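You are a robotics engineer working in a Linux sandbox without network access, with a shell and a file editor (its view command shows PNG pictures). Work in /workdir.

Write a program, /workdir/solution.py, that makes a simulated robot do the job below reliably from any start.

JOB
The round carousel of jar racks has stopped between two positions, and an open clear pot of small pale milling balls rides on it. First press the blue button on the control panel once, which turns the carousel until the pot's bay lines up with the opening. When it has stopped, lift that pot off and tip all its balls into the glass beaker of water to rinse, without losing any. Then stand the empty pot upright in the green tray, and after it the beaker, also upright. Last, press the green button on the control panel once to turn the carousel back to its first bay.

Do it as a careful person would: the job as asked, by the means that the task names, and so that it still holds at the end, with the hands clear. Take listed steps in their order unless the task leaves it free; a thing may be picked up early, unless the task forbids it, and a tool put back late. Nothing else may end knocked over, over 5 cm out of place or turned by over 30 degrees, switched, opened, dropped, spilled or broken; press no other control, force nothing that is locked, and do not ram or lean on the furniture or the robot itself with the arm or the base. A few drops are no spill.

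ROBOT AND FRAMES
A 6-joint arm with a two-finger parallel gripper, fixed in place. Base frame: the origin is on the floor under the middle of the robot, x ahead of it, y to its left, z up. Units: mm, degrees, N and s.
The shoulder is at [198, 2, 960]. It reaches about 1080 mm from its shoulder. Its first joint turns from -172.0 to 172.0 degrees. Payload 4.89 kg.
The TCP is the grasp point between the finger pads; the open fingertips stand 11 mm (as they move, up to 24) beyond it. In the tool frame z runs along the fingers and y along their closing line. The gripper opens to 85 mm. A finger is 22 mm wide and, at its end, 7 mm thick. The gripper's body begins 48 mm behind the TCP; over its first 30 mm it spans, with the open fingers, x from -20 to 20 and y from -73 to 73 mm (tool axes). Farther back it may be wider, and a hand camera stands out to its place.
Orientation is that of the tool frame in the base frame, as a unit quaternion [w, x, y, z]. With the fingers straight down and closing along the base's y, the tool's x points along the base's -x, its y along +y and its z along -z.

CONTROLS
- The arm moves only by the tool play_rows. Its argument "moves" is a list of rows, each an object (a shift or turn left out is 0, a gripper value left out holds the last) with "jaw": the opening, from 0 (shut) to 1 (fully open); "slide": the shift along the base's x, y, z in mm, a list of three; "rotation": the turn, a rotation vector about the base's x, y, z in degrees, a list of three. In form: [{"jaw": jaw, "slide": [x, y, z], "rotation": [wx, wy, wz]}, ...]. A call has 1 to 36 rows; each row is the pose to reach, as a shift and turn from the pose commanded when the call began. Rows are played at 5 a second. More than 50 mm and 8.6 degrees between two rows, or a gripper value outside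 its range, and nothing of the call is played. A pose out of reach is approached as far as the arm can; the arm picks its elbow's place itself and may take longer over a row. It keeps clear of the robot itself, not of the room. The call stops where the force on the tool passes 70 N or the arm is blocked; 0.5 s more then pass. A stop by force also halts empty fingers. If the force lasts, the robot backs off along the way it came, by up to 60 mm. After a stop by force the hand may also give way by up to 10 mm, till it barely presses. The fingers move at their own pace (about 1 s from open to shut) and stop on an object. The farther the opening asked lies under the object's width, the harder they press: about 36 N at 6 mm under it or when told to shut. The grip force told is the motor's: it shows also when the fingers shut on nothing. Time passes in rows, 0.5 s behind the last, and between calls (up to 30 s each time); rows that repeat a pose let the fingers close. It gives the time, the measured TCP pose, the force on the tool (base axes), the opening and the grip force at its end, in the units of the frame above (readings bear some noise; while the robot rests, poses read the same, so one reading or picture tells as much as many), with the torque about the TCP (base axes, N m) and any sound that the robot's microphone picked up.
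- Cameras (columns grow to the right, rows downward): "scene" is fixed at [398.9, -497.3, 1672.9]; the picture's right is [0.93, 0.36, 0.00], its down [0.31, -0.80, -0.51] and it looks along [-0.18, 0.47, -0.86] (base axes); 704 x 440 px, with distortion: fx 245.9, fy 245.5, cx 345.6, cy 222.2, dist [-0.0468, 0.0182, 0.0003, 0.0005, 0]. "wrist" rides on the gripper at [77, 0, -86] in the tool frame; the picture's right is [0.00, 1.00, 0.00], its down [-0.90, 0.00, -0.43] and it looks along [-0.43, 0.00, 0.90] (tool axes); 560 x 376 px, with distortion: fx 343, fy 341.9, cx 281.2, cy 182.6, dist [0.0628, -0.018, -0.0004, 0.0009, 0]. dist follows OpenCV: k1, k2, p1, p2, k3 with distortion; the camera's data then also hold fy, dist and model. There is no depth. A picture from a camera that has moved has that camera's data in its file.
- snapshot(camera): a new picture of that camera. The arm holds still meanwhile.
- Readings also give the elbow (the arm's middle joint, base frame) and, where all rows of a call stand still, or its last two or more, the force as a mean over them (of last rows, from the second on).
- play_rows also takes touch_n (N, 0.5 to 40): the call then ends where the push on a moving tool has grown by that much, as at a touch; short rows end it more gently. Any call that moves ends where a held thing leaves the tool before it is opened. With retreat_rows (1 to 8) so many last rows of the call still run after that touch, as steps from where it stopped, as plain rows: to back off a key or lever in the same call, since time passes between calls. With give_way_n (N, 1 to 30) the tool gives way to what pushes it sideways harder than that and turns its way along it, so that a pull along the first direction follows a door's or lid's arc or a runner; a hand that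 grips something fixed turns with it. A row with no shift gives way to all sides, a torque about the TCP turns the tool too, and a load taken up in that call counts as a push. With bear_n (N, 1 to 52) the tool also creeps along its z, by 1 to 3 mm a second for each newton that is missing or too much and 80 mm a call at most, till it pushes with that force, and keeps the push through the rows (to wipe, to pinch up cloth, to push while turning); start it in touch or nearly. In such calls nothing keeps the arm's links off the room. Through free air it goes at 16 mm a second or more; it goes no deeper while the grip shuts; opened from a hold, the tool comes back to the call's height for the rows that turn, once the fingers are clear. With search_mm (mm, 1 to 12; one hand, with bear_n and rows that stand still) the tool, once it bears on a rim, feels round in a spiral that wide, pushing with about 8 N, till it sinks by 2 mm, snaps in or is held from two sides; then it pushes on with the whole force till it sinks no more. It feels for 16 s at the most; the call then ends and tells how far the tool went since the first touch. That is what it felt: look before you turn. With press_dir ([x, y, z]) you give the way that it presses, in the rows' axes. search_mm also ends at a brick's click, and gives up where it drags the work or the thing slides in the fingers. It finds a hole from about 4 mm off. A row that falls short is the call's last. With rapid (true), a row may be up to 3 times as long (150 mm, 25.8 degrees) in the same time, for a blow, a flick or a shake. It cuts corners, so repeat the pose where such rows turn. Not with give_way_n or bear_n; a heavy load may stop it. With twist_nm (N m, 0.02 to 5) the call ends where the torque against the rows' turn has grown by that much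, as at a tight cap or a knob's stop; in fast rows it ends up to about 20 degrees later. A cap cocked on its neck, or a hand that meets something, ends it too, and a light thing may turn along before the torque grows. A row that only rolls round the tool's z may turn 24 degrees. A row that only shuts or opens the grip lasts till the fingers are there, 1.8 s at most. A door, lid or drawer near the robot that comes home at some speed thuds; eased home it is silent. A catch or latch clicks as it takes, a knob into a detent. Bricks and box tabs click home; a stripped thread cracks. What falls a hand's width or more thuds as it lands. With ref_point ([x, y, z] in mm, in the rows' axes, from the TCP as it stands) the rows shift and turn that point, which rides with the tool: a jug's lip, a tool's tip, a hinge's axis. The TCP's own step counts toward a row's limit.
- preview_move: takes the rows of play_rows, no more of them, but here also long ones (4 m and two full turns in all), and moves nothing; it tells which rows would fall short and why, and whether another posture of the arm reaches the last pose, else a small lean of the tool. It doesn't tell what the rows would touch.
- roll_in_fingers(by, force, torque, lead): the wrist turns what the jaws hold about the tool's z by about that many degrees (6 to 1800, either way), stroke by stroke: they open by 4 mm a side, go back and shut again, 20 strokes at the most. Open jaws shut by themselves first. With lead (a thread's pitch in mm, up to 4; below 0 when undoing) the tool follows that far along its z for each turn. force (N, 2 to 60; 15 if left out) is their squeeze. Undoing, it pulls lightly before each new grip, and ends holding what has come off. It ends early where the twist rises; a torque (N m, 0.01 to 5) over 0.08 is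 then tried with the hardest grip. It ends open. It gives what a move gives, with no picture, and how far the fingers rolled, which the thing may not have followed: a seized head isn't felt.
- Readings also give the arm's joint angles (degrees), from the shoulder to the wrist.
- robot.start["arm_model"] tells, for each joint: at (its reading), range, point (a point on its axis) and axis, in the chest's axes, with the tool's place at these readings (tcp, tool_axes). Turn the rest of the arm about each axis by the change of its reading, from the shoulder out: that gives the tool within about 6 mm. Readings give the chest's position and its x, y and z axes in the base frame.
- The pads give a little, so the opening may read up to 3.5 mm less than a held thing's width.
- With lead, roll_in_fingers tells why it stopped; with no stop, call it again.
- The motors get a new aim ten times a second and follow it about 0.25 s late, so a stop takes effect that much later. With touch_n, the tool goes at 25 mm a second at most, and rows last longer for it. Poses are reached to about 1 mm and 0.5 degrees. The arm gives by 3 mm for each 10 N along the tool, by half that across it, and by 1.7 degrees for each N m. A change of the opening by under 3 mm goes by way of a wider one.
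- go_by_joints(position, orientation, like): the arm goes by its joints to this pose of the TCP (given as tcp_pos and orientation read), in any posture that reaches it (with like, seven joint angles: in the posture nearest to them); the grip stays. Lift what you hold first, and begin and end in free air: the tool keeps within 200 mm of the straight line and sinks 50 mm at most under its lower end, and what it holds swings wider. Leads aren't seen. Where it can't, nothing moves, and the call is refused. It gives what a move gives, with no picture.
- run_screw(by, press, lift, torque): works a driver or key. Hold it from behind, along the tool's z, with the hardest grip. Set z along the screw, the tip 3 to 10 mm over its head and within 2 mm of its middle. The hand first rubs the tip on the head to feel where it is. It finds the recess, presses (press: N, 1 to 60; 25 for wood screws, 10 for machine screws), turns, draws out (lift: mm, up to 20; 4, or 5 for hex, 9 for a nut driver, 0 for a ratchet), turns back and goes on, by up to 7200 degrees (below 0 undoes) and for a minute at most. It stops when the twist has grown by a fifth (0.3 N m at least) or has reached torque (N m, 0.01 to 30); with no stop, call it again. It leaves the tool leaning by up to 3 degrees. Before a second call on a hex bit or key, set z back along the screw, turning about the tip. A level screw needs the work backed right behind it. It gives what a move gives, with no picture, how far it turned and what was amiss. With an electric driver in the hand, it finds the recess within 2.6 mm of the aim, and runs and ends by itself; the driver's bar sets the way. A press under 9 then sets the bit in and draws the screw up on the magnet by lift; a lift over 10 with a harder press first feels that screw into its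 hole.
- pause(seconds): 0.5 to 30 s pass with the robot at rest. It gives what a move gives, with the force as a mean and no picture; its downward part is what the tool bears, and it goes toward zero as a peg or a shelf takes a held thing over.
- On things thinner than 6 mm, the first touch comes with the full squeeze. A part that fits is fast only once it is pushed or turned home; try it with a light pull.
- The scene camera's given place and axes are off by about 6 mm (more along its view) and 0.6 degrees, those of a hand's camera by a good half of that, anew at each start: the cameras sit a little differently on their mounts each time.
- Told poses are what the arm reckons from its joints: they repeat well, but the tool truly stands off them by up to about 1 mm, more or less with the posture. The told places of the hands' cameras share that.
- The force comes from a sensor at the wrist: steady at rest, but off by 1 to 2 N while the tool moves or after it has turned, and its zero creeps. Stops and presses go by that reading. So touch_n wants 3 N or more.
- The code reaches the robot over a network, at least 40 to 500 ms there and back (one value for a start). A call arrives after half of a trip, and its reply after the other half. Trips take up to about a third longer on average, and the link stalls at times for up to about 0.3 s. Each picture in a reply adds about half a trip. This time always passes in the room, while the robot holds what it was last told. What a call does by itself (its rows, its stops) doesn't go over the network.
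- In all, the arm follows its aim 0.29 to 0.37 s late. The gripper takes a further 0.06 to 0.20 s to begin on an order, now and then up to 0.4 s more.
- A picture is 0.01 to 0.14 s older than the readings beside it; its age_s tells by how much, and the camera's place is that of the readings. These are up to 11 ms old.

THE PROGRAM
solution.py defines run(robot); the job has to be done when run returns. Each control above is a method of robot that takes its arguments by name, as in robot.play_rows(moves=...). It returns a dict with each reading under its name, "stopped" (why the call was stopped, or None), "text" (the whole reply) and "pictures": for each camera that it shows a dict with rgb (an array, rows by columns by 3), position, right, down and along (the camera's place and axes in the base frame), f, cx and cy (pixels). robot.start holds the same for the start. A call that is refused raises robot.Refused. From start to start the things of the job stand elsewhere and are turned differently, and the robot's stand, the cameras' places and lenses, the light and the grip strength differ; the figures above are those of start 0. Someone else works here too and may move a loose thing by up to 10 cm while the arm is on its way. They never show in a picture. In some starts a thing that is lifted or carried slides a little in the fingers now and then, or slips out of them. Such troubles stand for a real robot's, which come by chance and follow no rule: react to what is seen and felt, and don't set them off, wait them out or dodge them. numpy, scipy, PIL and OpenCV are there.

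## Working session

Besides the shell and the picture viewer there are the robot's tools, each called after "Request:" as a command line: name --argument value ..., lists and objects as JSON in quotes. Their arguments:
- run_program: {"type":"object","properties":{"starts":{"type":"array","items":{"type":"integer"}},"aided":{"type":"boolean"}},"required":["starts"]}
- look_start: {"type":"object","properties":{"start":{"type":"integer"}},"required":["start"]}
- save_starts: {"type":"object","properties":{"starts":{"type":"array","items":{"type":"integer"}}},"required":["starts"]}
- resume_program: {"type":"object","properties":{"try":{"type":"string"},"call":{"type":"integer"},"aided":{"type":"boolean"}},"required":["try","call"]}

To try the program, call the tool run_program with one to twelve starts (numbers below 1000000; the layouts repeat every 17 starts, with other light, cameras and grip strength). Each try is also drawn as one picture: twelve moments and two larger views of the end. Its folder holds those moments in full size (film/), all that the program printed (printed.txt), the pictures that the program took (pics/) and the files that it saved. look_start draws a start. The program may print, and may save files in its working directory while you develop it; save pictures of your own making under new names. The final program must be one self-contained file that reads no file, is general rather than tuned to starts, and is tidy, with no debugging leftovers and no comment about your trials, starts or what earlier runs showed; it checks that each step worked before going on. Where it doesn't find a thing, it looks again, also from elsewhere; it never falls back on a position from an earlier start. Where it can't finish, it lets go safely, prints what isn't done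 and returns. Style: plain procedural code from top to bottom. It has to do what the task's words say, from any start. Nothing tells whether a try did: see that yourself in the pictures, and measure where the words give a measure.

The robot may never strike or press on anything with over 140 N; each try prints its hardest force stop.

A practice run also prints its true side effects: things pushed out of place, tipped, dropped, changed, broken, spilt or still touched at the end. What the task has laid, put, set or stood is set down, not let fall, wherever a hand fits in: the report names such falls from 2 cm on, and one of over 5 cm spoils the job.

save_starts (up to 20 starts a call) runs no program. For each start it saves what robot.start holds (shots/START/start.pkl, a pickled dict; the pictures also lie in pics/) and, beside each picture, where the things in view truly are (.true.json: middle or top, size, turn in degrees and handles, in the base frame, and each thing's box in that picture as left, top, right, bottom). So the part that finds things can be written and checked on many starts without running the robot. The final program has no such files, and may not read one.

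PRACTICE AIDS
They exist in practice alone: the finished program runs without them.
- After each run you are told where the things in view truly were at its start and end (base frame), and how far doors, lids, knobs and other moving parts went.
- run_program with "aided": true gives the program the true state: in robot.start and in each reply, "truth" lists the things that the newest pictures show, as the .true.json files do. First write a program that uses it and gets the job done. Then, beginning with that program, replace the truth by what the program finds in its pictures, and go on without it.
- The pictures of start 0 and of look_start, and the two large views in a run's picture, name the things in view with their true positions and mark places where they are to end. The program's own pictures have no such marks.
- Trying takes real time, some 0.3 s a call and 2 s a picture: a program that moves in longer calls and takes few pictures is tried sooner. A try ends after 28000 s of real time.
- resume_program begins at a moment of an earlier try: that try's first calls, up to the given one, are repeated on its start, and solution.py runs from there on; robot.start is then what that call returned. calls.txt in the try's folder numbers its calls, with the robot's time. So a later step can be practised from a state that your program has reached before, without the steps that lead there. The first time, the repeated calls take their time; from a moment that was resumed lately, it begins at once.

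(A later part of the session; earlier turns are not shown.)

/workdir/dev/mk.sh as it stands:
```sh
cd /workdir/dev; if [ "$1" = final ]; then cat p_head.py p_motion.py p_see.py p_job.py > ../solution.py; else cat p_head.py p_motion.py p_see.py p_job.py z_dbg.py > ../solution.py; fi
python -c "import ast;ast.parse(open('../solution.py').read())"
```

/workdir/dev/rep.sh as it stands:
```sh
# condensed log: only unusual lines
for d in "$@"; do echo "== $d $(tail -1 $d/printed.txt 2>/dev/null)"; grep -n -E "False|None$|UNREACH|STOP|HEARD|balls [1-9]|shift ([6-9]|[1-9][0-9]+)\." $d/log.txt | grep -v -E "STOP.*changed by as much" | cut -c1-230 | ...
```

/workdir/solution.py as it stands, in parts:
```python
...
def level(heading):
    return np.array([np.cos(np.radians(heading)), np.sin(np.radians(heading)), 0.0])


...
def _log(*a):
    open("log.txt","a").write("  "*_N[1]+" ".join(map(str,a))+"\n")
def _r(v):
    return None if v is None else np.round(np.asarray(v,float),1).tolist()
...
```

Request:
run_program --starts '[52,59,60,61,62,63,64,65]'

```text
start 52: the program ran to its end; ended at 149 s after 85 calls; force stops 0; side effects: none; picture: runs/019_start52/film.png
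truly, at the start (base frame, mm): back button middle [652.0, -575.0, 1018.0], slid to -0.0 (shut 0.0, open 4.0); ball pot middle [860.0, -66.0, 913.0], turned 172.0 degrees; lab beaker middle [504.0, -590.0, 897.0], turned 129.0 degrees; jar tray top [448.0, -381.0, 854.0], turned 123.0 degrees; next button middle [652.0, -630.0, 1018.0], slid to -0.0 (shut 0.0, open 4.0)
truly, at the end (base frame, mm): back button middle [652.0, -575.0, 1018.0], slid to -0.0 (shut 0.0, open 4.0); ball pot middle [421.0, -340.0, 884.0], turned -31.0 degrees; lab beaker middle [475.0, -418.0, 901.0], turned -151.0 degrees; next button middle [652.0, -630.0, 1018.0], slid to -0.0 (shut 0.0, open 4.0); cell light switch middle [647.0, -685.0, 1016.0], turned to 90.0 degrees (shut 0.0, open 90.0); emergency stop button middle [630.0, -740.0, 1093.0], slid to 0.0 (shut 0.0, open 8.0); cell power switch middle [648.0, -740.0, 1016.0], turned to 90.0 degrees (shut 0.0, open 90.0); crucible middle [583.0, -695.0, 872.0], turned -90.0 degrees; crucible middle [583.0, -740.0, 872.0], turned -53.0 degrees; firing tray middle [585.0, -720.0, 857.0], turned -92.0 degrees; jar tray middle [448.0, -381.0, 864.0], turned 123.0 degrees; jar mixer middle [545.0, -945.0, 900.0], turned -90.0 degrees
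truly, parts that move: back button slides from 0 (shut) to 4 (open) mm: -0 at the start, -0 to 3 on the way, -0 at the end; next button slides from 0 (shut) to 4 (open) mm: -0 at the start, -0 to 3.1 on the way, -0 at the end; cell light switch turns from 0 (shut) to 90 (open) degrees: 90 at the start, 90 to 90 on the way, 90 at the end; emergency stop button slides from 0 (shut) to 8 (open) mm: 0 at the start, 0 to 0 on the way, 0 at the end; cell power switch turns from 0 (shut) to 90 (open) degrees: 90 at the start, 90 to 90 on the way, 90 at the end; mixer hood turns from 0 (shut) to 80 (open) degrees: -0 at the start, -0 to -0 on the way, -0 at the end; mixer time dial turns from 0 (shut) to 90 (open) degrees: 0 at the start, 0 to 0 on the way, 0 at the end; mixer start button slides from 0 (shut) to 4 (open) mm: -0 at the start, -0 to -0 on the way, -0 at the end
Done.

start 59: the program ran to its end; ended at 154 s after 85 calls; force stops 0; side effects: none; picture: runs/019_start59/film.png
truly, at the start (base frame, mm): back button middle [602.0, -575.0, 1018.0], slid to -0.0 (shut 0.0, open 4.0); ball pot middle [825.0, -32.0, 913.0], turned -142.0 degrees; lab beaker middle [373.0, -518.0, 897.0], turned 157.0 degrees; jar tray top [356.0, -213.0, 854.0], turned -117.0 degrees; next button middle [602.0, -630.0, 1018.0], slid to -0.0 (shut 0.0, open 4.0)
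truly, at the end (base frame, mm): back button middle [602.0, -575.0, 1018.0], slid to -0.0 (shut 0.0, open 4.0); ball pot middle [331.0, -260.0, 884.0], turned -32.0 degrees; lab beaker middle [377.0, -173.0, 901.0], turned 162.0 degrees; jar tray top [356.0, -213.0, 854.0], turned -117.0 degrees; next button middle [602.0, -630.0, 1018.0], slid to -0.0 (shut 0.0, open 4.0); cell light switch middle [597.0, -685.0, 1016.0], turned to 90.0 degrees (shut 0.0, open 90.0); emergency stop button middle [580.0, -740.0, 1093.0], slid to 0.0 (shut 0.0, open 8.0); cell power switch middle [598.0, -740.0, 1016.0], turned to 90.0 degrees (shut 0.0, open 90.0); crucible middle [533.0, -695.0, 872.0], turned -90.0 degrees; crucible middle [533.0, -740.0, 872.0], turned -53.0 degrees; firing tray middle [535.0, -720.0, 857.0], turned -92.0 degrees; jar mixer middle [495.0, -945.0, 900.0], turned -90.0 degrees; jar tray middle [356.0, -213.0, 864.0], turned -117.0 degrees
truly, parts that move: back button slides from 0 (shut) to 4 (open) mm: -0 at the start, -0 to 3.2 on the way, -0 at the end; next button slides from 0 (shut) to 4 (open) mm: -0 at the start, -0 to 3.2 on the way, -0 at the end; cell light switch turns from 0 (shut) to 90 (open) degrees: 90 at the start, 90 to 90 on the way, 90 at the end; emergency stop button slides from 0 (shut) to 8 (open) mm: 0 at the start, 0 to 0 on the way, 0 at the end; cell power switch turns from 0 (shut) to 90 (open) degrees: 90 at the start, 90 to 90 on the way, 90 at the end; mixer hood turns from 0 (shut) to 80 (open) degrees: -0 at the start, -0 to -0 on the way, -0 at the end; mixer time dial turns from 0 (shut) to 90 (open) degrees: 0 at the start, 0 to 0 on the way, 0 at the end
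Done.

start 60: the program ran to its end; ended at 153 s after 88 calls; force stops 0; side effects: none; picture: runs/019_start60/film.png
truly, at the start (base frame, mm): back button middle [602.0, -575.0, 1018.0], slid to -0.0 (shut 0.0, open 4.0); ball pot middle [801.0, -64.0, 913.0], turned -2.0 degrees; lab beaker middle [350.0, -177.0, 897.0], turned 116.0 degrees; jar tray top [568.0, -180.0, 854.0], turned 29.0 degrees; next button middle [602.0, -630.0, 1018.0], slid to -0.0 (shut 0.0, open 4.0); ethanol pump middle [595.0, 250.0, 1046.0], slid to -0.0 (shut 0.0, open 20.0); jar lid middle [541.0, 55.0, 901.0], turned -90.0 degrees; jar lid middle [541.0, -25.0, 901.0], turned -50.0 degrees; slurry jar middle [541.0, 55.0, 878.0], turned -90.0 degrees; ethanol dispenser middle [571.0, 250.0, 936.0], turned -90.0 degrees; sample jar middle [541.0, -25.0, 878.0], turned -50.0 degrees; transfer rack middle [560.0, 15.0, 858.0], turned -90.0 degrees
truly, at the end (base frame, mm): back button middle [602.0, -575.0, 1018.0], slid to -0.0 (shut 0.0, open 4.0); ball pot middle [522.0, -207.0, 884.0], turned -105.0 degrees; lab beaker middle [608.0, -161.0, 901.0], turned 116.0 degrees; jar tray top [568.0, -180.0, 854.0], turned 29.0 degrees; next button middle [602.0, -630.0, 1018.0], slid to -0.0 (shut 0.0, open 4.0); cell light switch middle [597.0, -685.0, 1016.0], turned to 90.0 degrees (shut 0.0, open 90.0); emergency stop button middle [580.0, -740.0, 1093.0], slid to 0.0 (shut 0.0, open 8.0); cell power switch middle [598.0, -740.0, 1016.0], turned to 90.0 degrees (shut 0.0, open 90.0); crucible middle [533.0, -695.0, 872.0], turned -90.0 degrees; crucible middle [533.0, -740.0, 872.0], turned -53.0 degrees; firing tray middle [535.0, -720.0, 857.0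], turned -92.0 degrees; jar mixer middle [495.0, -945.0, 900.0], turned -90.0 degrees
truly, parts that move: back button slides from 0 (shut) to 4 (open) mm: -0 at the start, -0 to 3.3 on the way, -0 at the end; next button slides from 0 (shut) to 4 (open) mm: -0 at the start, -0 to 3.3 on the way, -0 at the end; ethanol pump slides from 0 (shut) to 20 (open) mm: -0 at the start, -0 to -0 on the way, -0 at the end; cell light switch turns from 0 (shut) to 90 (open) degrees: 90 at the start, 90 to 90 on the way, 90 at the end; emergency stop button slides from 0 (shut) to 8 (open) mm: 0 at the start, 0 to 0 on the way, 0 at the end; cell power switch turns from 0 (shut) to 90 (open) degrees: 90 at the start, 90 to 90 on the way, 90 at the end
Done.

start 61: the program ran to its end; ended at 139 s after 85 calls; force stops 0; side effects: none; picture: runs/019_start61/film.png
truly, at the start (base frame, mm): back button middle [602.0, -525.0, 1018.0], slid to -0.0 (shut 0.0, open 4.0); ball pot middle [811.0, -1.0, 913.0], turned -50.0 degrees; lab beaker middle [358.0, -528.0, 897.0], turned 151.0 degrees; jar tray top [443.0, -223.0, 854.0], turned 60.0 degrees; next button middle [602.0, -580.0, 1018.0], slid to -0.0 (shut 0.0, open 4.0)
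truly, at the end (base frame, mm): back button middle [602.0, -525.0, 1018.0], slid to -0.0 (shut 0.0, open 4.0); ball pot middle [417.0, -269.0, 884.0], turned 60.0 degrees; lab beaker middle [466.0, -185.0, 901.0], turned 166.0 degrees; jar tray top [443.0, -223.0, 854.0], turned 60.0 degrees; next button middle [602.0, -580.0, 1018.0], slid to -0.0 (shut 0.0, open 4.0); cell light switch middle [597.0, -635.0, 1016.0], turned to 90.0 degrees (shut 0.0, open 90.0); emergency stop button middle [580.0, -690.0, 1093.0], slid to 0.0 (shut 0.0, open 8.0); cell power switch middle [598.0, -690.0, 1016.0], turned to 90.0 degrees (shut 0.0, open 90.0); crucible middle [533.0, -645.0, 872.0], turned -90.0 degrees; crucible middle [533.0, -690.0, 872.0], turned -53.0 degrees; firing tray middle [535.0, -670.0, 857.0], turned -92.0 degrees; jar tray middle [443.0, -223.0, 864.0], turned 60.0 degrees; mixer hood middle [500.0, -895.0, 977.0], turned to -0.0 degrees (shut 0.0, open 80.0); mixer cup middle [500.0, -895.0, 940.0], turned to -0.0 degrees (shut 0.0, open 360.0); jar mixer middle [495.0, -895.0, 900.0], turned -90.0 degrees; mixer start button middle [384.0, -903.0, 890.0], slid to -0.0 (shut 0.0, open 4.0)
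truly, parts that move: back button slides from 0 (shut) to 4 (open) mm: -0 at the start, -0 to 3.1 on the way, -0 at the end; next button slides from 0 (shut) to 4 (open) mm: -0 at the start, -0 to 3.3 on the way, -0 at the end; emergency stop button slides from 0 (shut) to 8 (open) mm: 0 at the start, 0 to 0 on the way, 0 at the end; cell light switch turns from 0 (shut) to 90 (open) degrees: 90 at the start, 90 to 90 on the way, 90 at the end; cell power switch turns from 0 (shut) to 90 (open) degrees: 90 at the start, 90 to 90 on the way, 90 at the end; mixer hood turns from 0 (shut) to 80 (open) degrees: -0 at the start, -0 to -0 on the way, -0 at the end; mixer cup turns from 0 (shut) to 360 (open) degrees: -0 at the start, -0 to -0 on the way, -0 at the end; mixer start button slides from 0 (shut) to 4 (open) mm: -0 at the start, -0 to -0 on the way, -0 at the end
Done.

start 62: the program ran to its end; ended at 170 s after 85 calls; force stops 0; side effects: none; picture: runs/019_start62/film.png
truly, at the start (base frame, mm): back button middle [652.0, -475.0, 1018.0], slid to -0.0 (shut 0.0, open 4.0); ball pot middle [848.0, 44.0, 913.0], turned -106.0 degrees; lab beaker middle [356.0, -503.0, 897.0], turned -85.0 degrees; jar tray top [399.0, -26.0, 854.0], turned 125.0 degrees; next button middle [652.0, -530.0, 1018.0], slid to -0.0 (shut 0.0, open 4.0)
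truly, at the end (base frame, mm): back button middle [652.0, -475.0, 1018.0], slid to -0.0 (shut 0.0, open 4.0); ball pot middle [431.0, -74.0, 884.0], turned 74.0 degrees; lab beaker middle [372.0, 9.0, 901.0], turned 35.0 degrees; jar tray top [399.0, -26.0, 854.0], turned 125.0 degrees; next button middle [652.0, -530.0, 1018.0], slid to -0.0 (shut 0.0, open 4.0); cell light switch middle [647.0, -585.0, 1016.0], turned to 90.0 degrees (shut 0.0, open 90.0); emergency stop button middle [630.0, -640.0, 1093.0], slid to 0.0 (shut 0.0, open 8.0); cell power switch middle [648.0, -640.0, 1016.0], turned to 90.0 degrees (shut 0.0, open 90.0); crucible middle [583.0, -595.0, 872.0], turned -90.0 degrees; crucible middle [583.0, -640.0, 872.0], turned -53.0 degrees; firing tray middle [585.0, -620.0, 857.0], turned -92.0 degrees; mixer hood middle [550.0, -845.0, 977.0], turned to -0.0 degrees (shut 0.0, open 80.0); mixer cup middle [550.0, -845.0, 940.0], turned to -0.0 degrees (shut 0.0, open 360.0); jar mixer middle [545.0, -845.0, 900.0], turned -90.0 degrees; mixer start button middle [434.0, -853.0, 890.0], slid to -0.0 (shut 0.0, open 4.0)
truly, parts that move: back button slides from 0 (shut) to 4 (open) mm: -0 at the start, -0 to 3.3 on the way, -0 at the end; next button slides from 0 (shut) to 4 (open) mm: -0 at the start, -0 to 3.2 on the way, -0 at the end; emergency stop button slides from 0 (shut) to 8 (open) mm: 0 at the start, 0 to 0 on the way, 0 at the end; cell light switch turns from 0 (shut) to 90 (open) degrees: 90 at the start, 90 to 90 on the way, 90 at the end; cell power switch turns from 0 (shut) to 90 (open) degrees: 90 at the start, 90 to 90 on the way, 90 at the end; mixer hood turns from 0 (shut) to 80 (open) degrees: -0 at the start, -0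 to -0 on the way, -0 at the end; mixer cup turns from 0 (shut) to 360 (open) degrees: -0 at the start, -0 to -0 on the way, -0 at the end; mixer start button slides from 0 (shut) to 4 (open) mm: -0 at the start, -0 to -0 on the way, -0 at the end
Done.

start 63: the program ran to its end; ended at 160 s after 105 calls; force stops 0; side effects: none; picture: runs/019_start63/film.png
truly, at the start (base frame, mm): back button middle [602.0, -525.0, 1018.0], slid to -0.0 (shut 0.0, open 4.0); ball pot middle [794.0, -2.0, 913.0], turned 78.0 degrees; lab beaker middle [357.0, -160.0, 897.0], turned -110.0 degrees; jar tray top [597.0, -136.0, 854.0], turned -81.0 degrees; next button middle [602.0, -580.0, 1018.0], slid to -0.0 (shut 0.0, open 4.0); jar lid middle [541.0, 25.0, 901.0], turned -50.0 degrees; sample jar middle [541.0, 25.0, 878.0], turned -50.0 degrees; jar lid middle [541.0, 105.0, 901.0], turned -90.0 degrees; jar tray middle [597.0, -136.0, 864.0], turned -81.0 degrees
truly, at the end (base frame, mm): back button middle [602.0, -525.0, 1018.0], slid to -0.0 (shut 0.0, open 4.0); ball pot middle [588.0, -84.0, 884.0], turned -136.0 degrees; lab beaker middle [607.0, -180.0, 901.0], turned -172.0 degrees; jar tray top [597.0, -136.0, 854.0], turned -81.0 degrees; next button middle [602.0, -580.0, 1018.0], slid to -0.0 (shut 0.0, open 4.0); cell light switch middle [597.0, -635.0, 1016.0], turned to 90.0 degrees (shut 0.0, open 90.0); emergency stop button middle [580.0, -690.0, 1093.0], slid to 0.0 (shut 0.0, open 8.0); cell power switch middle [598.0, -690.0, 1016.0], turned to 90.0 degrees (shut 0.0, open 90.0); crucible middle [533.0, -645.0, 872.0], turned -90.0 degrees; crucible middle [533.0, -690.0, 872.0], turned -53.0 degrees; firing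 tray middle [535.0, -670.0, 857.0], turned -92.0 degrees; mixer hood middle [500.0, -895.0, 977.0], turned to -0.0 degrees (shut 0.0, open 80.0); mixer cup middle [500.0, -895.0, 940.0], turned to -0.0 degrees (shut 0.0, open 360.0); jar mixer middle [495.0, -895.0, 900.0], turned -90.0 degrees
truly, parts that move: back button slides from 0 (shut) to 4 (open) mm: -0 at the start, -0 to 3 on the way, -0 at the end; next button slides from 0 (shut) to 4 (open) mm: -0 at the start, -0 to 3.1 on the way, -0 at the end; emergency stop button slides from 0 (shut) to 8 (open) mm: 0 at the start, 0 to 0 on the way, 0 at the end; cell light switch turns from 0 (shut) to 90 (open) degrees: 90 at the start, 90 to 90 on the way, 90 at the end; cell power switch turns from 0 (shut) to 90 (open) degrees: 90 at the start, 90 to 90 on the way, 90 at the end; mixer hood turns from 0 (shut) to 80 (open) degrees: -0 at the start, -0 to -0 on the way, -0 at the end; mixer cup turns from 0 (shut) to 360 (open) degrees: -0 at the start, -0 to -0 on the way, -0 at the end
Done.

start 64: the program ran to its end; ended at 167 s after 86 calls; force stops 0; side effects: none; picture: runs/019_start64/film.png
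truly, at the start (base frame, mm): back button middle [602.0, -575.0, 1018.0], slid to -0.0 (shut 0.0, open 4.0); ball pot middle [825.0, -37.0, 913.0], turned -36.0 degrees; lab beaker middle [295.0, -336.0, 897.0], turned 164.0 degrees; jar tray top [518.0, -417.0, 854.0], turned -45.0 degrees; next button middle [602.0, -630.0, 1018.0], slid to -0.0 (shut 0.0, open 4.0); jar lid middle [541.0, -25.0, 901.0], turned -50.0 degrees; sample jar middle [541.0, -25.0, 878.0], turned -50.0 degrees; jar lid middle [541.0, 55.0, 901.0], turned -90.0 degrees
truly, at the end (base frame, mm): back button middle [602.0, -575.0, 1018.0], slid to -0.0 (shut 0.0, open 4.0); ball pot middle [483.0, -379.0, 884.0], turned 74.0 degrees; lab beaker middle [553.0, -446.0, 901.0], turned -142.0 degrees; jar tray top [518.0, -417.0, 854.0], turned -45.0 degrees; next button middle [602.0, -630.0, 1018.0], slid to -0.0 (shut 0.0, open 4.0); cell light switch middle [597.0, -685.0, 1016.0], turned to 90.0 degrees (shut 0.0, open 90.0); emergency stop button middle [580.0, -740.0, 1093.0], slid to 0.0 (shut 0.0, open 8.0); cell power switch middle [598.0, -740.0, 1016.0], turned to 90.0 degrees (shut 0.0, open 90.0); crucible middle [533.0, -695.0, 872.0], turned -90.0 degrees; crucible middle [533.0, -740.0, 872.0], turned -53.0 degrees; jar tray middle [518.0, -417.0, 864.0], turned -45.0 degrees; firing tray middle [535.0, -720.0, 857.0], turned -92.0 degrees; mixer hood middle [500.0, -945.0, 977.0], turned to -0.0 degrees (shut 0.0, open 80.0); mixer cup middle [500.0, -945.0, 940.0], turned to -0.0 degrees (shut 0.0, open 360.0); jar mixer middle [495.0, -945.0, 900.0], turned -90.0 degrees; mixer start button middle [384.0, -953.0, 890.0], slid to -0.0 (shut 0.0, open 4.0)
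truly, parts that move: back button slides from 0 (shut) to 4 (open) mm: -0 at the start, -0 to 3.2 on the way, -0 at the end; next button slides from 0 (shut) to 4 (open) mm: -0 at the start, -0 to 3.3 on the way, -0 at the end; cell light switch turns from 0 (shut) to 90 (open) degrees: 90 at the start, 90 to 90 on the way, 90 at the end; emergency stop button slides from 0 (shut) to 8 (open) mm: 0 at the start, 0 to 0 on the way, 0 at the end; cell power switch turns from 0 (shut) to 90 (open) degrees: 90 at the start, 90 to 90 on the way, 90 at the end; mixer hood turns from 0 (shut) to 80 (open) degrees: -0 at the start, -0 to -0 on the way, -0 at the end; mixer cup turns from 0 (shut) to 360 (open) degrees: -0 at the start, -0 to -0 on the way, -0 at the end; mixer start button slides from 0 (shut) to 4 (open) mm: -0 at the start, -0 to -0 on the way, -0 at the end
Done.

start 65: the program ran to its end; ended at 166 s after 85 calls; force stops 0; side effects: none; picture: runs/019_start65/film.png
truly, at the start (base frame, mm): back button middle [702.0, -475.0, 1018.0], slid to -0.0 (shut 0.0, open 4.0); ball pot middle [922.0, 59.0, 913.0], turned -171.0 degrees; lab beaker middle [508.0, -538.0, 897.0], turned 49.0 degrees; jar tray top [465.0, -45.0, 854.0], turned -13.0 degrees; next button middle [702.0, -530.0, 1018.0], slid to -0.0 (shut 0.0, open 4.0); jar tray middle [465.0, -45.0, 864.0], turned -13.0 degrees
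truly, at the end (base frame, mm): back button middle [702.0, -475.0, 1018.0], slid to -0.0 (shut 0.0, open 4.0); ball pot middle [517.0, -59.0, 884.0], turned 41.0 degrees; lab beaker middle [418.0, -37.0, 901.0], turned 74.0 degrees; jar tray top [465.0, -45.0, 854.0], turned -13.0 degrees; next button middle [702.0, -530.0, 1018.0], slid to -0.0 (shut 0.0, open 4.0); cell light switch middle [697.0, -585.0, 1016.0], turned to 90.0 degrees (shut 0.0, open 90.0); emergency stop button middle [680.0, -640.0, 1093.0], slid to 0.0 (shut 0.0, open 8.0); cell power switch middle [698.0, -640.0, 1016.0], turned to 90.0 degrees (shut 0.0, open 90.0); crucible middle [633.0, -595.0, 872.0], turned -90.0 degrees; crucible middle [633.0, -640.0, 872.0], turned -53.0 degrees; firing tray middle [635.0, -620.0, 857.0], turned -92.0 degrees; mixer hood middle [600.0, -845.0, 977.0], turned to -0.0 degrees (shut 0.0, open 80.0); mixer cup middle [600.0, -845.0, 940.0], turned to -0.0 degrees (shut 0.0, open 360.0); jar mixer middle [595.0, -845.0, 900.0], turned -90.0 degrees; mixer start button middle [484.0, -853.0, 890.0], slid to -0.0 (shut 0.0, open 4.0)
truly, parts that move: back button slides from 0 (shut) to 4 (open) mm: -0 at the start, -0 to 3.1 on the way, -0 at the end; next button slides from 0 (shut) to 4 (open) mm: -0 at the start, -0 to 3.2 on the way, -0 at the end; emergency stop button slides from 0 (shut) to 8 (open) mm: 0 at the start, 0 to 0 on the way, 0 at the end; cell light switch turns from 0 (shut) to 90 (open) degrees: 90 at the start, 90 to 90 on the way, 90 at the end; cell power switch turns from 0 (shut) to 90 (open) degrees: 90 at the start, 90 to 90 on the way, 90 at the end; mixer hood turns from 0 (shut) to 80 (open) degrees: -0 at the start, -0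 to -0 on the way, -0 at the end; mixer cup turns from 0 (shut) to 360 (open) degrees: -0 at the start, -0 to -0 on the way, -0 at the end; mixer start button slides from 0 (shut) to 4 (open) mm: -0 at the start, -0 to -0 on the way, -0 at the end
Done.
```

```bash
cd /workdir/runs; N=10 sh ../dev/rep.sh 019_start*
```

```text
== 019_start52 Done.
== 019_start59 Done.
== 019_start60 Done.
3:  #1 spot beaker False None score 0.55 shift None reach 400.0 0 
== 019_start61 Done.
== 019_start62 Done.
== 019_start63 Done.
3:  #1 spot beaker False None score 0.53 shift None reach 400.0 0 
49:  STOP t 107.3 [354.8, -163.0, 986.9, 69.7, 89.8] w 58.4 F [-0.2, -0.2, -0.3]  stopped in row 4: the held thing left the tool; the commanded pose is now the measured one
== 019_start64 Done.
22:  UNREACH [278.7, -339.4, 989.2, 15.0, 167.0]
== 019_start65 Done.
30:  #15 spot tray True [467.1, -48.3, 167.0] score 0.44 shift 9.2 reach 130.0  ('hold', [-0.5, 0.6, -28.0])
```

View /workdir/runs/019_start52/film.png

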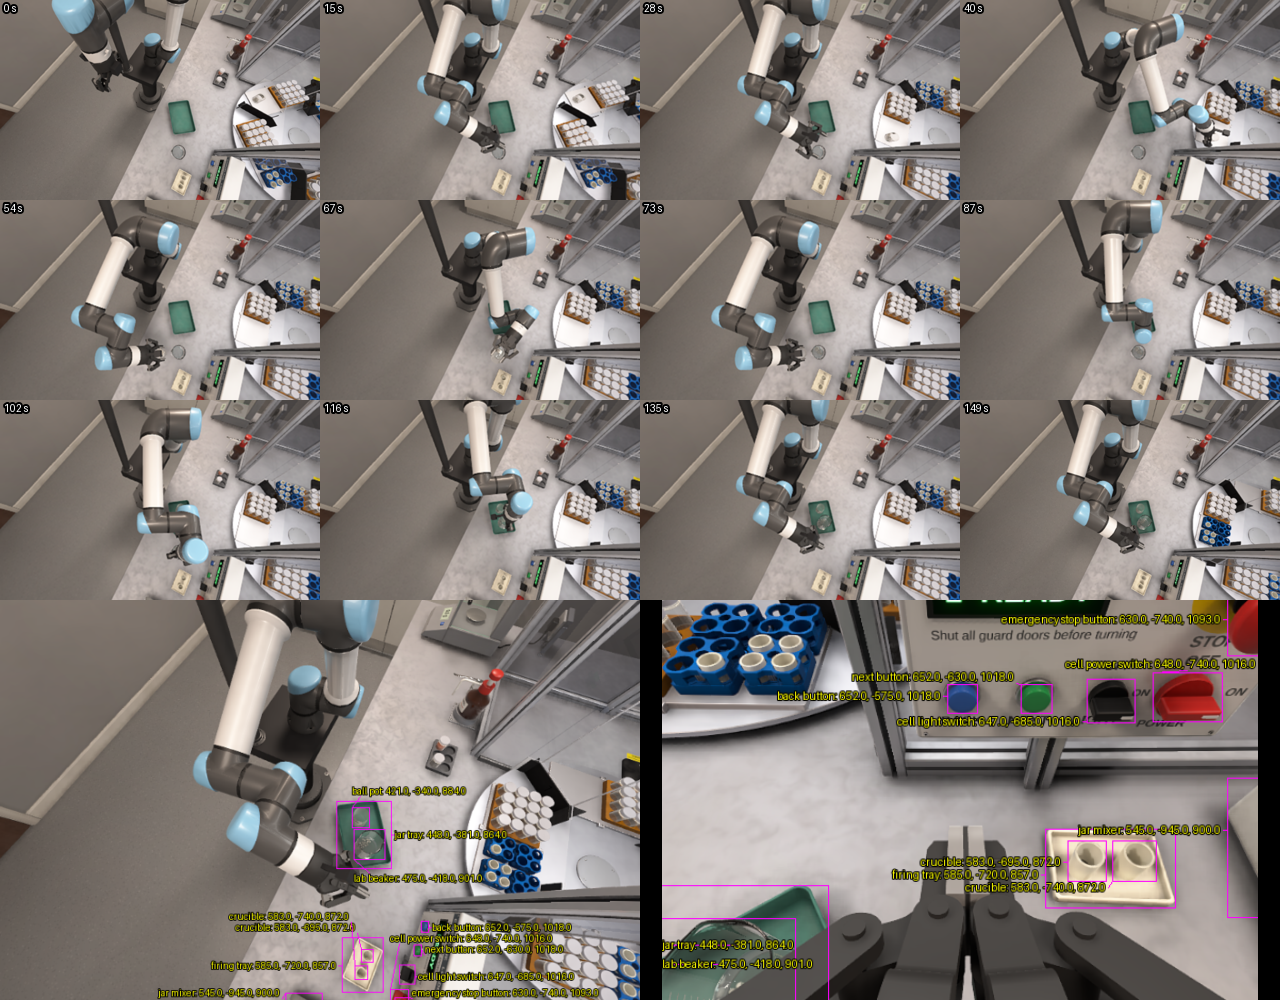

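```bash
cd /workdir/dev; cat > z_stale.py <<'E'
_rng=[None]; _done=set()
def _shift(job,name,d):
    if _rng[0] is None: _rng[0]=np.random.default_rng(int(abs(job['robot'].start['tcp_pos'][0]*10)))
    v=d*level(_rng[0].uniform(0,360)); job[name]=job[name]+v
    if name=='tray': job[name][2]+=_rng[0].uniform(-20,20)
    _log('STALE',name,_r(v)); return v
_sv=survey
def survey(job):
    r=_sv(job); _shift(job,'beaker',95); _shift(job,'tray',95); return r
_lc=locate
def locate(job,name):
    r=_lc(job,name)
    if r and job['held'] is None and job.get('on') and name!='tray' and name not in _done:
        _done.add(name); _shift(job,name,50 if name=='pot' else 95)
    return r
_pu=pick_up
def pick_up(job,name):
    job['on']=True; r=_pu(job,name)
    if name=='beaker' and 'tray2' not in _done:
        _done.add('tray2'); v=_shift(job,'tray',70); job['pot']=job['pot']+v
    return r
E
sh mk.sh; cat z_stale.py >> ../solution.py
```

```text
(no output)
```

Request:
run_program --starts '[2,3,4,6,7,9]'

```text
start 2: the program ran to its end; ended at 188 s after 135 calls; force stops 0; side effects: none; picture: runs/020_start2/film.png
truly, at the start (base frame, mm): back button middle [652.0, -525.0, 1018.0], slid to -0.0 (shut 0.0, open 4.0); ball pot middle [848.0, -3.0, 913.0], turned 166.0 degrees; lab beaker middle [398.0, -388.0, 897.0], turned -157.0 degrees; jar tray top [404.0, -99.0, 854.0], turned -67.0 degrees; next button middle [652.0, -580.0, 1018.0], slid to -0.0 (shut 0.0, open 4.0); jar tray middle [404.0, -99.0, 864.0], turned -67.0 degrees
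truly, at the end (base frame, mm): back button middle [652.0, -525.0, 1018.0], slid to -0.0 (shut 0.0, open 4.0); ball pot middle [424.0, -149.0, 884.0], turned -22.0 degrees; lab beaker middle [385.0, -56.0, 901.0], turned -117.0 degrees; jar tray top [404.0, -99.0, 854.0], turned -67.0 degrees; next button middle [652.0, -580.0, 1018.0], slid to -0.0 (shut 0.0, open 4.0); cell light switch middle [647.0, -635.0, 1016.0], turned to 90.0 degrees (shut 0.0, open 90.0); emergency stop button middle [630.0, -690.0, 1093.0], slid to 0.0 (shut 0.0, open 8.0); cell power switch middle [648.0, -690.0, 1016.0], turned to 90.0 degrees (shut 0.0, open 90.0); crucible middle [583.0, -645.0, 872.0], turned -90.0 degrees; crucible middle [583.0, -690.0, 872.0], turned -53.0 degrees; firing tray middle [585.0, -670.0, 857.0], turned -92.0 degrees; jar mixer middle [545.0, -895.0, 900.0], turned -90.0 degrees
truly, parts that move: back button slides from 0 (shut) to 4 (open) mm: -0 at the start, -0 to 3.1 on the way, -0 at the end; next button slides from 0 (shut) to 4 (open) mm: -0 at the start, -0 to 3.2 on the way, -0 at the end; emergency stop button slides from 0 (shut) to 8 (open) mm: 0 at the start, 0 to 0 on the way, 0 at the end; cell light switch turns from 0 (shut) to 90 (open) degrees: 90 at the start, 90 to 90 on the way, 90 at the end; cell power switch turns from 0 (shut) to 90 (open) degrees: 90 at the start, 90 to 90 on the way, 90 at the end; mixer hood turns from 0 (shut) to 80 (open) degrees: -0 at the start, -0 to -0 on the way, -0 at the end; ethanol pump slides from 0 (shut) to 20 (open) mm: -0 at the start, -0 to -0 on the way, -0 at the end
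Done.

start 3: the program ran to its end; ended at 200 s after 126 calls; force stops 0; side effects: none; picture: runs/020_start3/film.png
truly, at the start (base frame, mm): back button middle [602.0, -575.0, 1018.0], slid to -0.0 (shut 0.0, open 4.0); ball pot middle [811.0, -51.0, 913.0], turned -50.0 degrees; lab beaker middle [320.0, -468.0, 897.0], turned -33.0 degrees; jar tray top [552.0, -321.0, 854.0], turned 73.0 degrees; next button middle [602.0, -630.0, 1018.0], slid to -0.0 (shut 0.0, open 4.0); jar tray middle [552.0, -321.0, 864.0], turned 73.0 degrees
truly, at the end (base frame, mm): back button middle [602.0, -575.0, 1018.0], slid to -0.0 (shut 0.0, open 4.0); ball pot middle [567.0, -272.0, 884.0], turned 75.0 degrees; lab beaker middle [538.0, -362.0, 901.0], turned -22.0 degrees; jar tray top [552.0, -321.0, 854.0], turned 73.0 degrees; next button middle [602.0, -630.0, 1018.0], slid to -0.0 (shut 0.0, open 4.0); cell light switch middle [597.0, -685.0, 1016.0], turned to 90.0 degrees (shut 0.0, open 90.0); emergency stop button middle [580.0, -740.0, 1093.0], slid to 0.0 (shut 0.0, open 8.0); cell power switch middle [598.0, -740.0, 1016.0], turned to 90.0 degrees (shut 0.0, open 90.0); crucible middle [533.0, -695.0, 872.0], turned -90.0 degrees; crucible middle [533.0, -740.0, 872.0], turned -53.0 degrees; firing tray middle [535.0, -720.0, 857.0], turned -92.0 degrees; jar tray middle [552.0, -321.0, 864.0], turned 73.0 degrees; jar mixer middle [495.0, -945.0, 900.0], turned -90.0 degrees
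truly, parts that move: back button slides from 0 (shut) to 4 (open) mm: -0 at the start, -0 to 3.1 on the way, -0 at the end; next button slides from 0 (shut) to 4 (open) mm: -0 at the start, -0 to 3.1 on the way, -0 at the end; cell light switch turns from 0 (shut) to 90 (open) degrees: 90 at the start, 90 to 90 on the way, 90 at the end; emergency stop button slides from 0 (shut) to 8 (open) mm: 0 at the start, 0 to 0 on the way, 0 at the end; cell power switch turns from 0 (shut) to 90 (open) degrees: 90 at the start, 90 to 90 on the way, 90 at the end; mixer start button slides from 0 (shut) to 4 (open) mm: -0 at the start, -0 to -0 on the way, -0 at the end; mixer hood turns from 0 (shut) to 80 (open) degrees: -0 at the start, -0 to -0 on the way, -0 at the end; mixer time dial turns from 0 (shut) to 90 (open) degrees: 0 at the start, 0 to 0 on the way, 0 at the end
Done.

start 4: the program ran to its end; ended at 203 s after 124 calls; force stops 0; side effects: none; picture: runs/020_start4/film.png
truly, at the start (base frame, mm): back button middle [652.0, -525.0, 1018.0], slid to -0.0 (shut 0.0, open 4.0); ball pot middle [874.0, -12.0, 913.0], turned -58.0 degrees; lab beaker middle [434.0, -422.0, 897.0], turned 77.0 degrees; jar tray top [453.0, -161.0, 854.0], turned -140.0 degrees; next button middle [652.0, -580.0, 1018.0], slid to -0.0 (shut 0.0, open 4.0); jar tray middle [453.0, -161.0, 864.0], turned -140.0 degrees; jar lid middle [591.0, 25.0, 901.0], turned -50.0 degrees; sample jar middle [591.0, 25.0, 878.0], turned -50.0 degrees; jar lid middle [591.0, 105.0, 901.0], turned -90.0 degrees; slurry jar middle [591.0, 105.0, 878.0], turned -90.0 degrees; transfer rack middle [610.0, 65.0, 858.0], turned -90.0 degrees
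truly, at the end (base frame, mm): back button middle [652.0, -525.0, 1018.0], slid to -0.0 (shut 0.0, open 4.0); ball pot middle [419.0, -192.0, 884.0], turned -150.0 degrees; lab beaker middle [487.0, -134.0, 901.0], turned -48.0 degrees; jar tray top [453.0, -161.0, 854.0], turned -140.0 degrees; next button middle [652.0, -580.0, 1018.0], slid to -0.0 (shut 0.0, open 4.0); cell light switch middle [647.0, -635.0, 1016.0], turned to 90.0 degrees (shut 0.0, open 90.0); emergency stop button middle [630.0, -690.0, 1093.0], slid to 0.0 (shut 0.0, open 8.0); cell power switch middle [648.0, -690.0, 1016.0], turned to 90.0 degrees (shut 0.0, open 90.0); crucible middle [583.0, -645.0, 872.0], turned -90.0 degrees; crucible middle [583.0, -690.0, 872.0], turned -53.0 degrees; firing tray middle [585.0, -670.0, 857.0], turned -92.0 degrees; jar mixer middle [545.0, -895.0, 900.0], turned -90.0 degrees; jar tray middle [453.0, -161.0, 864.0], turned -140.0 degrees
truly, parts that move: back button slides from 0 (shut) to 4 (open) mm: -0 at the start, -0 to 3.1 on the way, -0 at the end; next button slides from 0 (shut) to 4 (open) mm: -0 at the start, -0 to 3.2 on the way, -0 at the end; emergency stop button slides from 0 (shut) to 8 (open) mm: 0 at the start, 0 to 0 on the way, 0 at the end; cell light switch turns from 0 (shut) to 90 (open) degrees: 90 at the start, 90 to 90 on the way, 90 at the end; cell power switch turns from 0 (shut) to 90 (open) degrees: 90 at the start, 90 to 90 on the way, 90 at the end; mixer hood turns from 0 (shut) to 80 (open) degrees: -0 at the start, -0 to -0 on the way, -0 at the end; ethanol pump slides from 0 (shut) to 20 (open) mm: -0 at the start, -0 to -0 on the way, -0 at the end; right middle cabinet door turns from 0 (shut) to 108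 (open) degrees: 0 at the start, 0 to 0 on the way, 0 at the end
Done.

start 6: the program ran to its end; ended at 191 s after 130 calls; force stops 0; side effects: none; picture: runs/020_start6/film.png
truly, at the start (base frame, mm): back button middle [702.0, -525.0, 1018.0], slid to -0.0 (shut 0.0, open 4.0); ball pot middle [906.0, -7.0, 913.0], turned -79.0 degrees; lab beaker middle [518.0, -424.0, 897.0], turned 66.0 degrees; jar tray top [678.0, -184.0, 854.0], turned 170.0 degrees; next button middle [702.0, -580.0, 1018.0], slid to -0.0 (shut 0.0, open 4.0)
truly, at the end (base frame, mm): back button middle [702.0, -525.0, 1018.0], slid to -0.0 (shut 0.0, open 4.0); ball pot middle [624.0, -175.0, 884.0], turned -15.0 degrees; lab beaker middle [722.0, -194.0, 901.0], turned 66.0 degrees; jar tray top [678.0, -184.0, 854.0], turned 170.0 degrees; next button middle [702.0, -580.0, 1018.0], slid to -0.0 (shut 0.0, open 4.0); cell light switch middle [697.0, -635.0, 1016.0], turned to 90.0 degrees (shut 0.0, open 90.0); emergency stop button middle [680.0, -690.0, 1093.0], slid to 0.0 (shut 0.0, open 8.0); cell power switch middle [698.0, -690.0, 1016.0], turned to 90.0 degrees (shut 0.0, open 90.0); crucible middle [633.0, -645.0, 872.0], turned -90.0 degrees; crucible middle [633.0, -690.0, 872.0], turned -53.0 degrees; firing tray middle [635.0, -670.0, 857.0], turned -92.0 degrees; jar mixer middle [595.0, -895.0, 900.0], turned -90.0 degrees; jar tray middle [678.0, -184.0, 864.0], turned 170.0 degrees
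truly, parts that move: back button slides from 0 (shut) to 4 (open) mm: -0 at the start, -0 to 3 on the way, -0 at the end; next button slides from 0 (shut) to 4 (open) mm: -0 at the start, -0 to 3.1 on the way, -0 at the end; emergency stop button slides from 0 (shut) to 8 (open) mm: 0 at the start, 0 to 0 on the way, 0 at the end; cell light switch turns from 0 (shut) to 90 (open) degrees: 90 at the start, 90 to 90 on the way, 90 at the end; cell power switch turns from 0 (shut) to 90 (open) degrees: 90 at the start, 90 to 90 on the way, 90 at the end; mixer hood turns from 0 (shut) to 80 (open) degrees: -0 at the start, -0 to -0 on the way, -0 at the end; mixer cup turns from 0 (shut) to 360 (open) degrees: -0 at the start, -0 to -0 on the way, -0 at the end; mixer start button slides from 0 (shut) to 4 (open) mm: -0 at the start, -0 to -0 on the way, -0 at the end
Done.

start 7: the program ran to its end; ended at 183 s after 135 calls; force stops 0; side effects: none; picture: runs/020_start7/film.png
truly, at the start (base frame, mm): back button middle [652.0, -575.0, 1018.0], slid to -0.0 (shut 0.0, open 4.0); ball pot middle [856.0, -63.0, 913.0], turned 60.0 degrees; lab beaker middle [369.0, -210.0, 897.0], turned 90.0 degrees; jar tray top [527.0, -193.0, 854.0], turned -77.0 degrees; next button middle [652.0, -630.0, 1018.0], slid to -0.0 (shut 0.0, open 4.0); ethanol pump middle [645.0, 250.0, 1046.0], slid to -0.0 (shut 0.0, open 20.0); jar lid middle [591.0, 55.0, 901.0], turned -90.0 degrees; jar lid middle [591.0, -25.0, 901.0], turned -50.0 degrees; slurry jar middle [591.0, 55.0, 878.0], turned -90.0 degrees; sample jar middle [591.0, -25.0, 878.0], turned -50.0 degrees
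truly, at the end (base frame, mm): back button middle [652.0, -575.0, 1018.0], slid to -0.0 (shut 0.0, open 4.0); ball pot middle [538.0, -240.0, 884.0], turned -149.0 degrees; lab beaker middle [513.0, -149.0, 901.0], turned 15.0 degrees; jar tray top [527.0, -193.0, 854.0], turned -77.0 degrees; next button middle [652.0, -630.0, 1018.0], slid to -0.0 (shut 0.0, open 4.0); cell light switch middle [647.0, -685.0, 1016.0], turned to 90.0 degrees (shut 0.0, open 90.0); emergency stop button middle [630.0, -740.0, 1093.0], slid to 0.0 (shut 0.0, open 8.0); cell power switch middle [648.0, -740.0, 1016.0], turned to 90.0 degrees (shut 0.0, open 90.0); crucible middle [583.0, -695.0, 872.0], turned -90.0 degrees; crucible middle [583.0, -740.0, 872.0], turned -53.0 degrees; firing tray middle [585.0, -720.0, 857.0], turned -92.0 degrees; jar mixer middle [545.0, -945.0, 900.0], turned -90.0 degrees
truly, parts that move: back button slides from 0 (shut) to 4 (open) mm: -0 at the start, -0 to 3 on the way, -0 at the end; next button slides from 0 (shut) to 4 (open) mm: -0 at the start, -0 to 3 on the way, -0 at the end; ethanol pump slides from 0 (shut) to 20 (open) mm: -0 at the start, -0 to -0 on the way, -0 at the end; cell light switch turns from 0 (shut) to 90 (open) degrees: 90 at the start, 90 to 90 on the way, 90 at the end; emergency stop button slides from 0 (shut) to 8 (open) mm: 0 at the start, 0 to 0 on the way, 0 at the end; cell power switch turns from 0 (shut) to 90 (open) degrees: 90 at the start, 90 to 90 on the way, 90 at the end
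Done.

start 9: the program ran to its end; ended at 243 s after 130 calls; force stops 0; side effects: none; picture: runs/020_start9/film.png
truly, at the start (base frame, mm): back button middle [602.0, -575.0, 1018.0], slid to -0.0 (shut 0.0, open 4.0); ball pot middle [801.0, -64.0, 913.0], turned -2.0 degrees; lab beaker middle [350.0, -177.0, 897.0], turned 116.0 degrees; jar tray top [568.0, -180.0, 854.0], turned 29.0 degrees; next button middle [602.0, -630.0, 1018.0], slid to -0.0 (shut 0.0, open 4.0)
truly, at the end (base frame, mm): back button middle [602.0, -575.0, 1018.0], slid to -0.0 (shut 0.0, open 4.0); ball pot middle [525.0, -205.0, 884.0], turned 73.0 degrees; lab beaker middle [609.0, -160.0, 901.0], turned 112.0 degrees; jar tray top [568.0, -180.0, 854.0], turned 29.0 degrees; next button middle [602.0, -630.0, 1018.0], slid to -0.0 (shut 0.0, open 4.0); cell light switch middle [597.0, -685.0, 1016.0], turned to 90.0 degrees (shut 0.0, open 90.0); emergency stop button middle [580.0, -740.0, 1093.0], slid to 0.0 (shut 0.0, open 8.0); cell power switch middle [598.0, -740.0, 1016.0], turned to 90.0 degrees (shut 0.0, open 90.0); crucible middle [533.0, -695.0, 872.0], turned -90.0 degrees; crucible middle [533.0, -740.0, 872.0], turned -53.0 degrees; firing tray middle [535.0, -720.0, 857.0], turned -92.0 degrees; jar mixer middle [495.0, -945.0, 900.0], turned -90.0 degrees
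truly, parts that move: back button slides from 0 (shut) to 4 (open) mm: -0 at the start, -0 to 3.2 on the way, -0 at the end; next button slides from 0 (shut) to 4 (open) mm: -0 at the start, -0 to 3.2 on the way, -0 at the end; cell light switch turns from 0 (shut) to 90 (open) degrees: 90 at the start, 90 to 90 on the way, 90 at the end; emergency stop button slides from 0 (shut) to 8 (open) mm: 0 at the start, 0 to 0 on the way, 0 at the end; cell power switch turns from 0 (shut) to 90 (open) degrees: 90 at the start, 90 to 90 on the way, 90 at the end
Done.
```

```bash
cd /workdir; tail -5 solution.py; cd runs; for d in 020_start*; do echo "== $d $(tail -1 $d/printed.txt)"; grep -E "STALE|spot.*False|UNREACH|STOP|approach None|shift ([2-9][0-9]|1[0-9][0-9])\." $d/log.txt | grep -v "changed by as much" | cut -c1-120; done
```

```text
def pick_up(job,name):
    job['on']=True; r=_pu(job,name)
    if name=='beaker' and 'tray2' not in _done:
        _done.add('tray2'); v=_shift(job,'tray',70); job['pot']=job['pot']+v
    return r
== 020_start2 Done.
STALE beaker [-33.4, -88.9, 0.0]
STALE tray [94.9, 5.1, 0.0]
  STALE pot [48.5, 12.2, 0.0]
  #7 spot pot True [841.1, -285.3, 883.0] score 0.77 shift 49.5 reach 130.0  
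  #13 spot beaker True [392.3, -390.1, 850.0] score 0.97 shift 91.7 reach 130.0 60 ('hold', [1.5, 0.0, -32.5])
  #19 spot tray True [404.1, -98.4, 114.5] score 0.76 shift 90.7 reach 130.0  ('hold', [2.0, 0.6, -33.5])
  STALE beaker [-74.5, -59.0, 0.0]
  #24 spot beaker True [393.7, -389.2, 850.0] score 0.59 shift 96.7 reach 130.0 0 
STALE tray [62.6, -31.2, 0.0]
  #28 spot tray True [402.8, -99.4, 113.4] score 0.29 shift 70.2 reach 130.0  
  #30 spot pot False [485.7, -182.1, 854.0] score 0.29 shift 0.0 reach 130.0  
  #31 spot pot False [485.7, -182.1, 854.0] score 0.38 shift 0.0 reach 130.0  
  #32 spot pot False [485.7, -182.1, 854.0] score 0.33 shift 0.0 reach 130.0  
  #33 spot pot True [421.7, -147.1, 854.0] score 0.77 shift 72.9 reach 130.0  
== 020_start3 Done.
STALE beaker [-87.9, 36.0, 0.0]
STALE tray [-55.2, -77.3, 0.0]
  STALE pot [-47.6, 15.4, 0.0]
  #7 spot pot True [799.3, -326.2, 883.0] score 0.69 shift 49.3 reach 130.0  
  UNREACH [213.3, -431.5, 985.0, 0.0, 167.0]
  #13 spot beaker True [311.2, -476.0, 850.0] score 0.96 shift 90.5 reach 130.0 160 ('hold', [1.5, 0.0, -31.5])
  UNREACH [291.9, -476.4, 984.5, 0.0, 167.0]
  #19 spot tray True [552.6, -320.8, 73.3] score 0.63 shift 97.5 reach 130.0  ('hold', [1.0, -0.6, -31.5])
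  STALE beaker [29.4, 90.3, 0.0]
  #24 spot beaker True [313.1, -475.2, 850.0] score 0.94 shift 93.4 reach 130.0 150 
STALE tray [58.5, 38.4, 0.0]
  #28 spot tray True [553.4, -320.4, 73.6] score 0.47 shift 67.6 reach 130.0  
  #30 spot pot True [568.7, -272.2, 854.0] score 0.84 shift 68.0 reach 130.0  
== 020_start4 Done.
STALE beaker [-24.1, -91.9, 0.0]
STALE tray [-52.3, 79.3, 0.0]
  STALE pot [34.2, 36.4, 0.0]
  #7 spot pot True [866.4, -271.4, 883.0] score 0.69 shift 47.5 reach 130.0  
  #13 spot beaker True [431.0, -422.3, 850.0] score 0.77 shift 92.2 reach 130.0 260 ('hold', [1.5, 0.6, -31.5])
  #19 spot tray True [455.7, -161.3, 40.3] score 0.58 shift 99.7 reach 130.0  ('hold', [-1.5, -0.6, -37.0])
  STALE beaker [-85.1, -42.3, 0.0]
  #24 spot beaker True [433.9, -421.1, 850.0] score 0.91 shift 94.0 reach 130.0 260 
STALE tray [65.8, -23.9, 0.0]
  #28 spot tray True [490.4, -129.9, 42.1] score 0.36 shift 63.5 reach 130.0  
  #29 spot tray True [453.7, -163.0, 41.1] score 0.44 shift 49.4 reach 130.0  
  #30 spot pot True [420.0, -194.0, 854.0] score 0.84 shift 69.3 reach 130.0  
== 020_start6 Done.
STALE beaker [30.3, -90.1, 0.0]
STALE tray [-10.0, -94.5, 0.0]
  STALE pot [48.1, 13.8, 0.0]
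  #10 spot pot True [900.5, -282.3, 883.0] score 0.77 shift 52.9 reach 130.0  
  #16 spot beaker True [519.4, -421.6, 850.0] score 0.90 shift 94.9 reach 130.0 240 ('hold', [1.5, -0.6, -33.0])
  #22 spot tray True [677.9, -182.7, 170.1] score 0.49 shift 90.9 reach 130.0  ('hold', [-4.0, 0.6, -31.5])
  STALE beaker [-22.1, 92.4, 0.0]
  #27 spot beaker True [519.7, -420.4, 850.0] score 0.97 shift 94.7 reach 130.0 200 
STALE tray [69.4, 8.8, 0.0]
  #31 spot tray True [679.4, -183.7, 170.4] score 0.28 shift 70.1 reach 130.0  
  #33 spot pot True [623.4, -173.9, 854.0] score 0.58 shift 70.5 reach 130.0  
== 020_start7 Done.
  #1 spot beaker False None score 0.65 shift None reach 400.0 0 
STALE beaker [-32.8, -89.1, 0.0]
STALE tray [-82.2, -47.7, 0.0]
  STALE pot [-49.8, 4.3, 0.0]
  #8 spot pot True [856.1, -337.8, 883.0] score 0.57 shift 52.2 reach 130.0  
  #14 spot beaker True [367.4, -207.1, 850.0] score 0.92 shift 96.1 reach 130.0 270 ('hold', [1.5, -0.6, -31.0])
  #22 spot tray True [525.2, -195.1, 102.4] score 0.80 shift 96.4 reach 130.0  ('hold', [-3.5, 0.6, -35.5])
  STALE beaker [-56.7, 76.3, 0.0]
  #27 spot beaker True [369.0, -205.7, 850.0] score 0.90 shift 93.3 reach 130.0 270 
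STALE tray [-69.5, -8.7, 0.0]
  #31 spot tray True [527.6, -189.6, 102.7] score 0.33 shift 72.0 reach 130.0  
  #33 spot pot True [534.2, -240.2, 854.0] score 0.62 shift 65.6 reach 130.0  
== 020_start9 Done.
  #1 spot beaker False None score 0.54 shift None reach 400.0 0 
    UNREACH [294.2, -193.3, 1254.0, 0.0, 60.0]
    UNREACH [300.7, -242.6, 1254.0, 15.0, 60.0]
    UNREACH [300.7, -144.0, 1254.0, -15.0, 60.0]
STALE beaker [-4.1, 94.9, 0.0]
STALE tray [6.1, 94.8, 0.0]
  STALE pot [-44.8, -22.2, 0.0]
  #8 spot pot True [803.5, -340.3, 883.0] score 0.59 shift 50.1 reach 130.0  
  #14 spot beaker True [197.0, -93.0, 850.0] score 0.59 shift 148.1 reach 130.0 260 ('hold', [2.0, -0.6, -33.5])
  #15 spot beaker True [315.8, -156.5, 850.0] score 0.91 shift 134.7 reach 130.0 280 ('hold', [-3.0, -0.6, -34.5])
  #20 spot tray True [568.6, -180.6, 29.9] score 0.23 shift 97.9 reach 130.0  ('hold', [-4.5, -0.6, -35.5])
  STALE beaker [88.5, -34.6, 0.0]
  #25 spot beaker True [316.0, -157.2, 850.0] score 0.75 shift 93.9 reach 130.0 150 
STALE tray [-4.7, -69.8, 0.0]
  #29 spot tray True [569.1, -178.7, 29.1] score 0.33 shift 70.9 reach 130.0  
  #31 spot pot True [526.8, -206.9, 854.0] score 0.56 shift 69.4 reach 130.0  
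```

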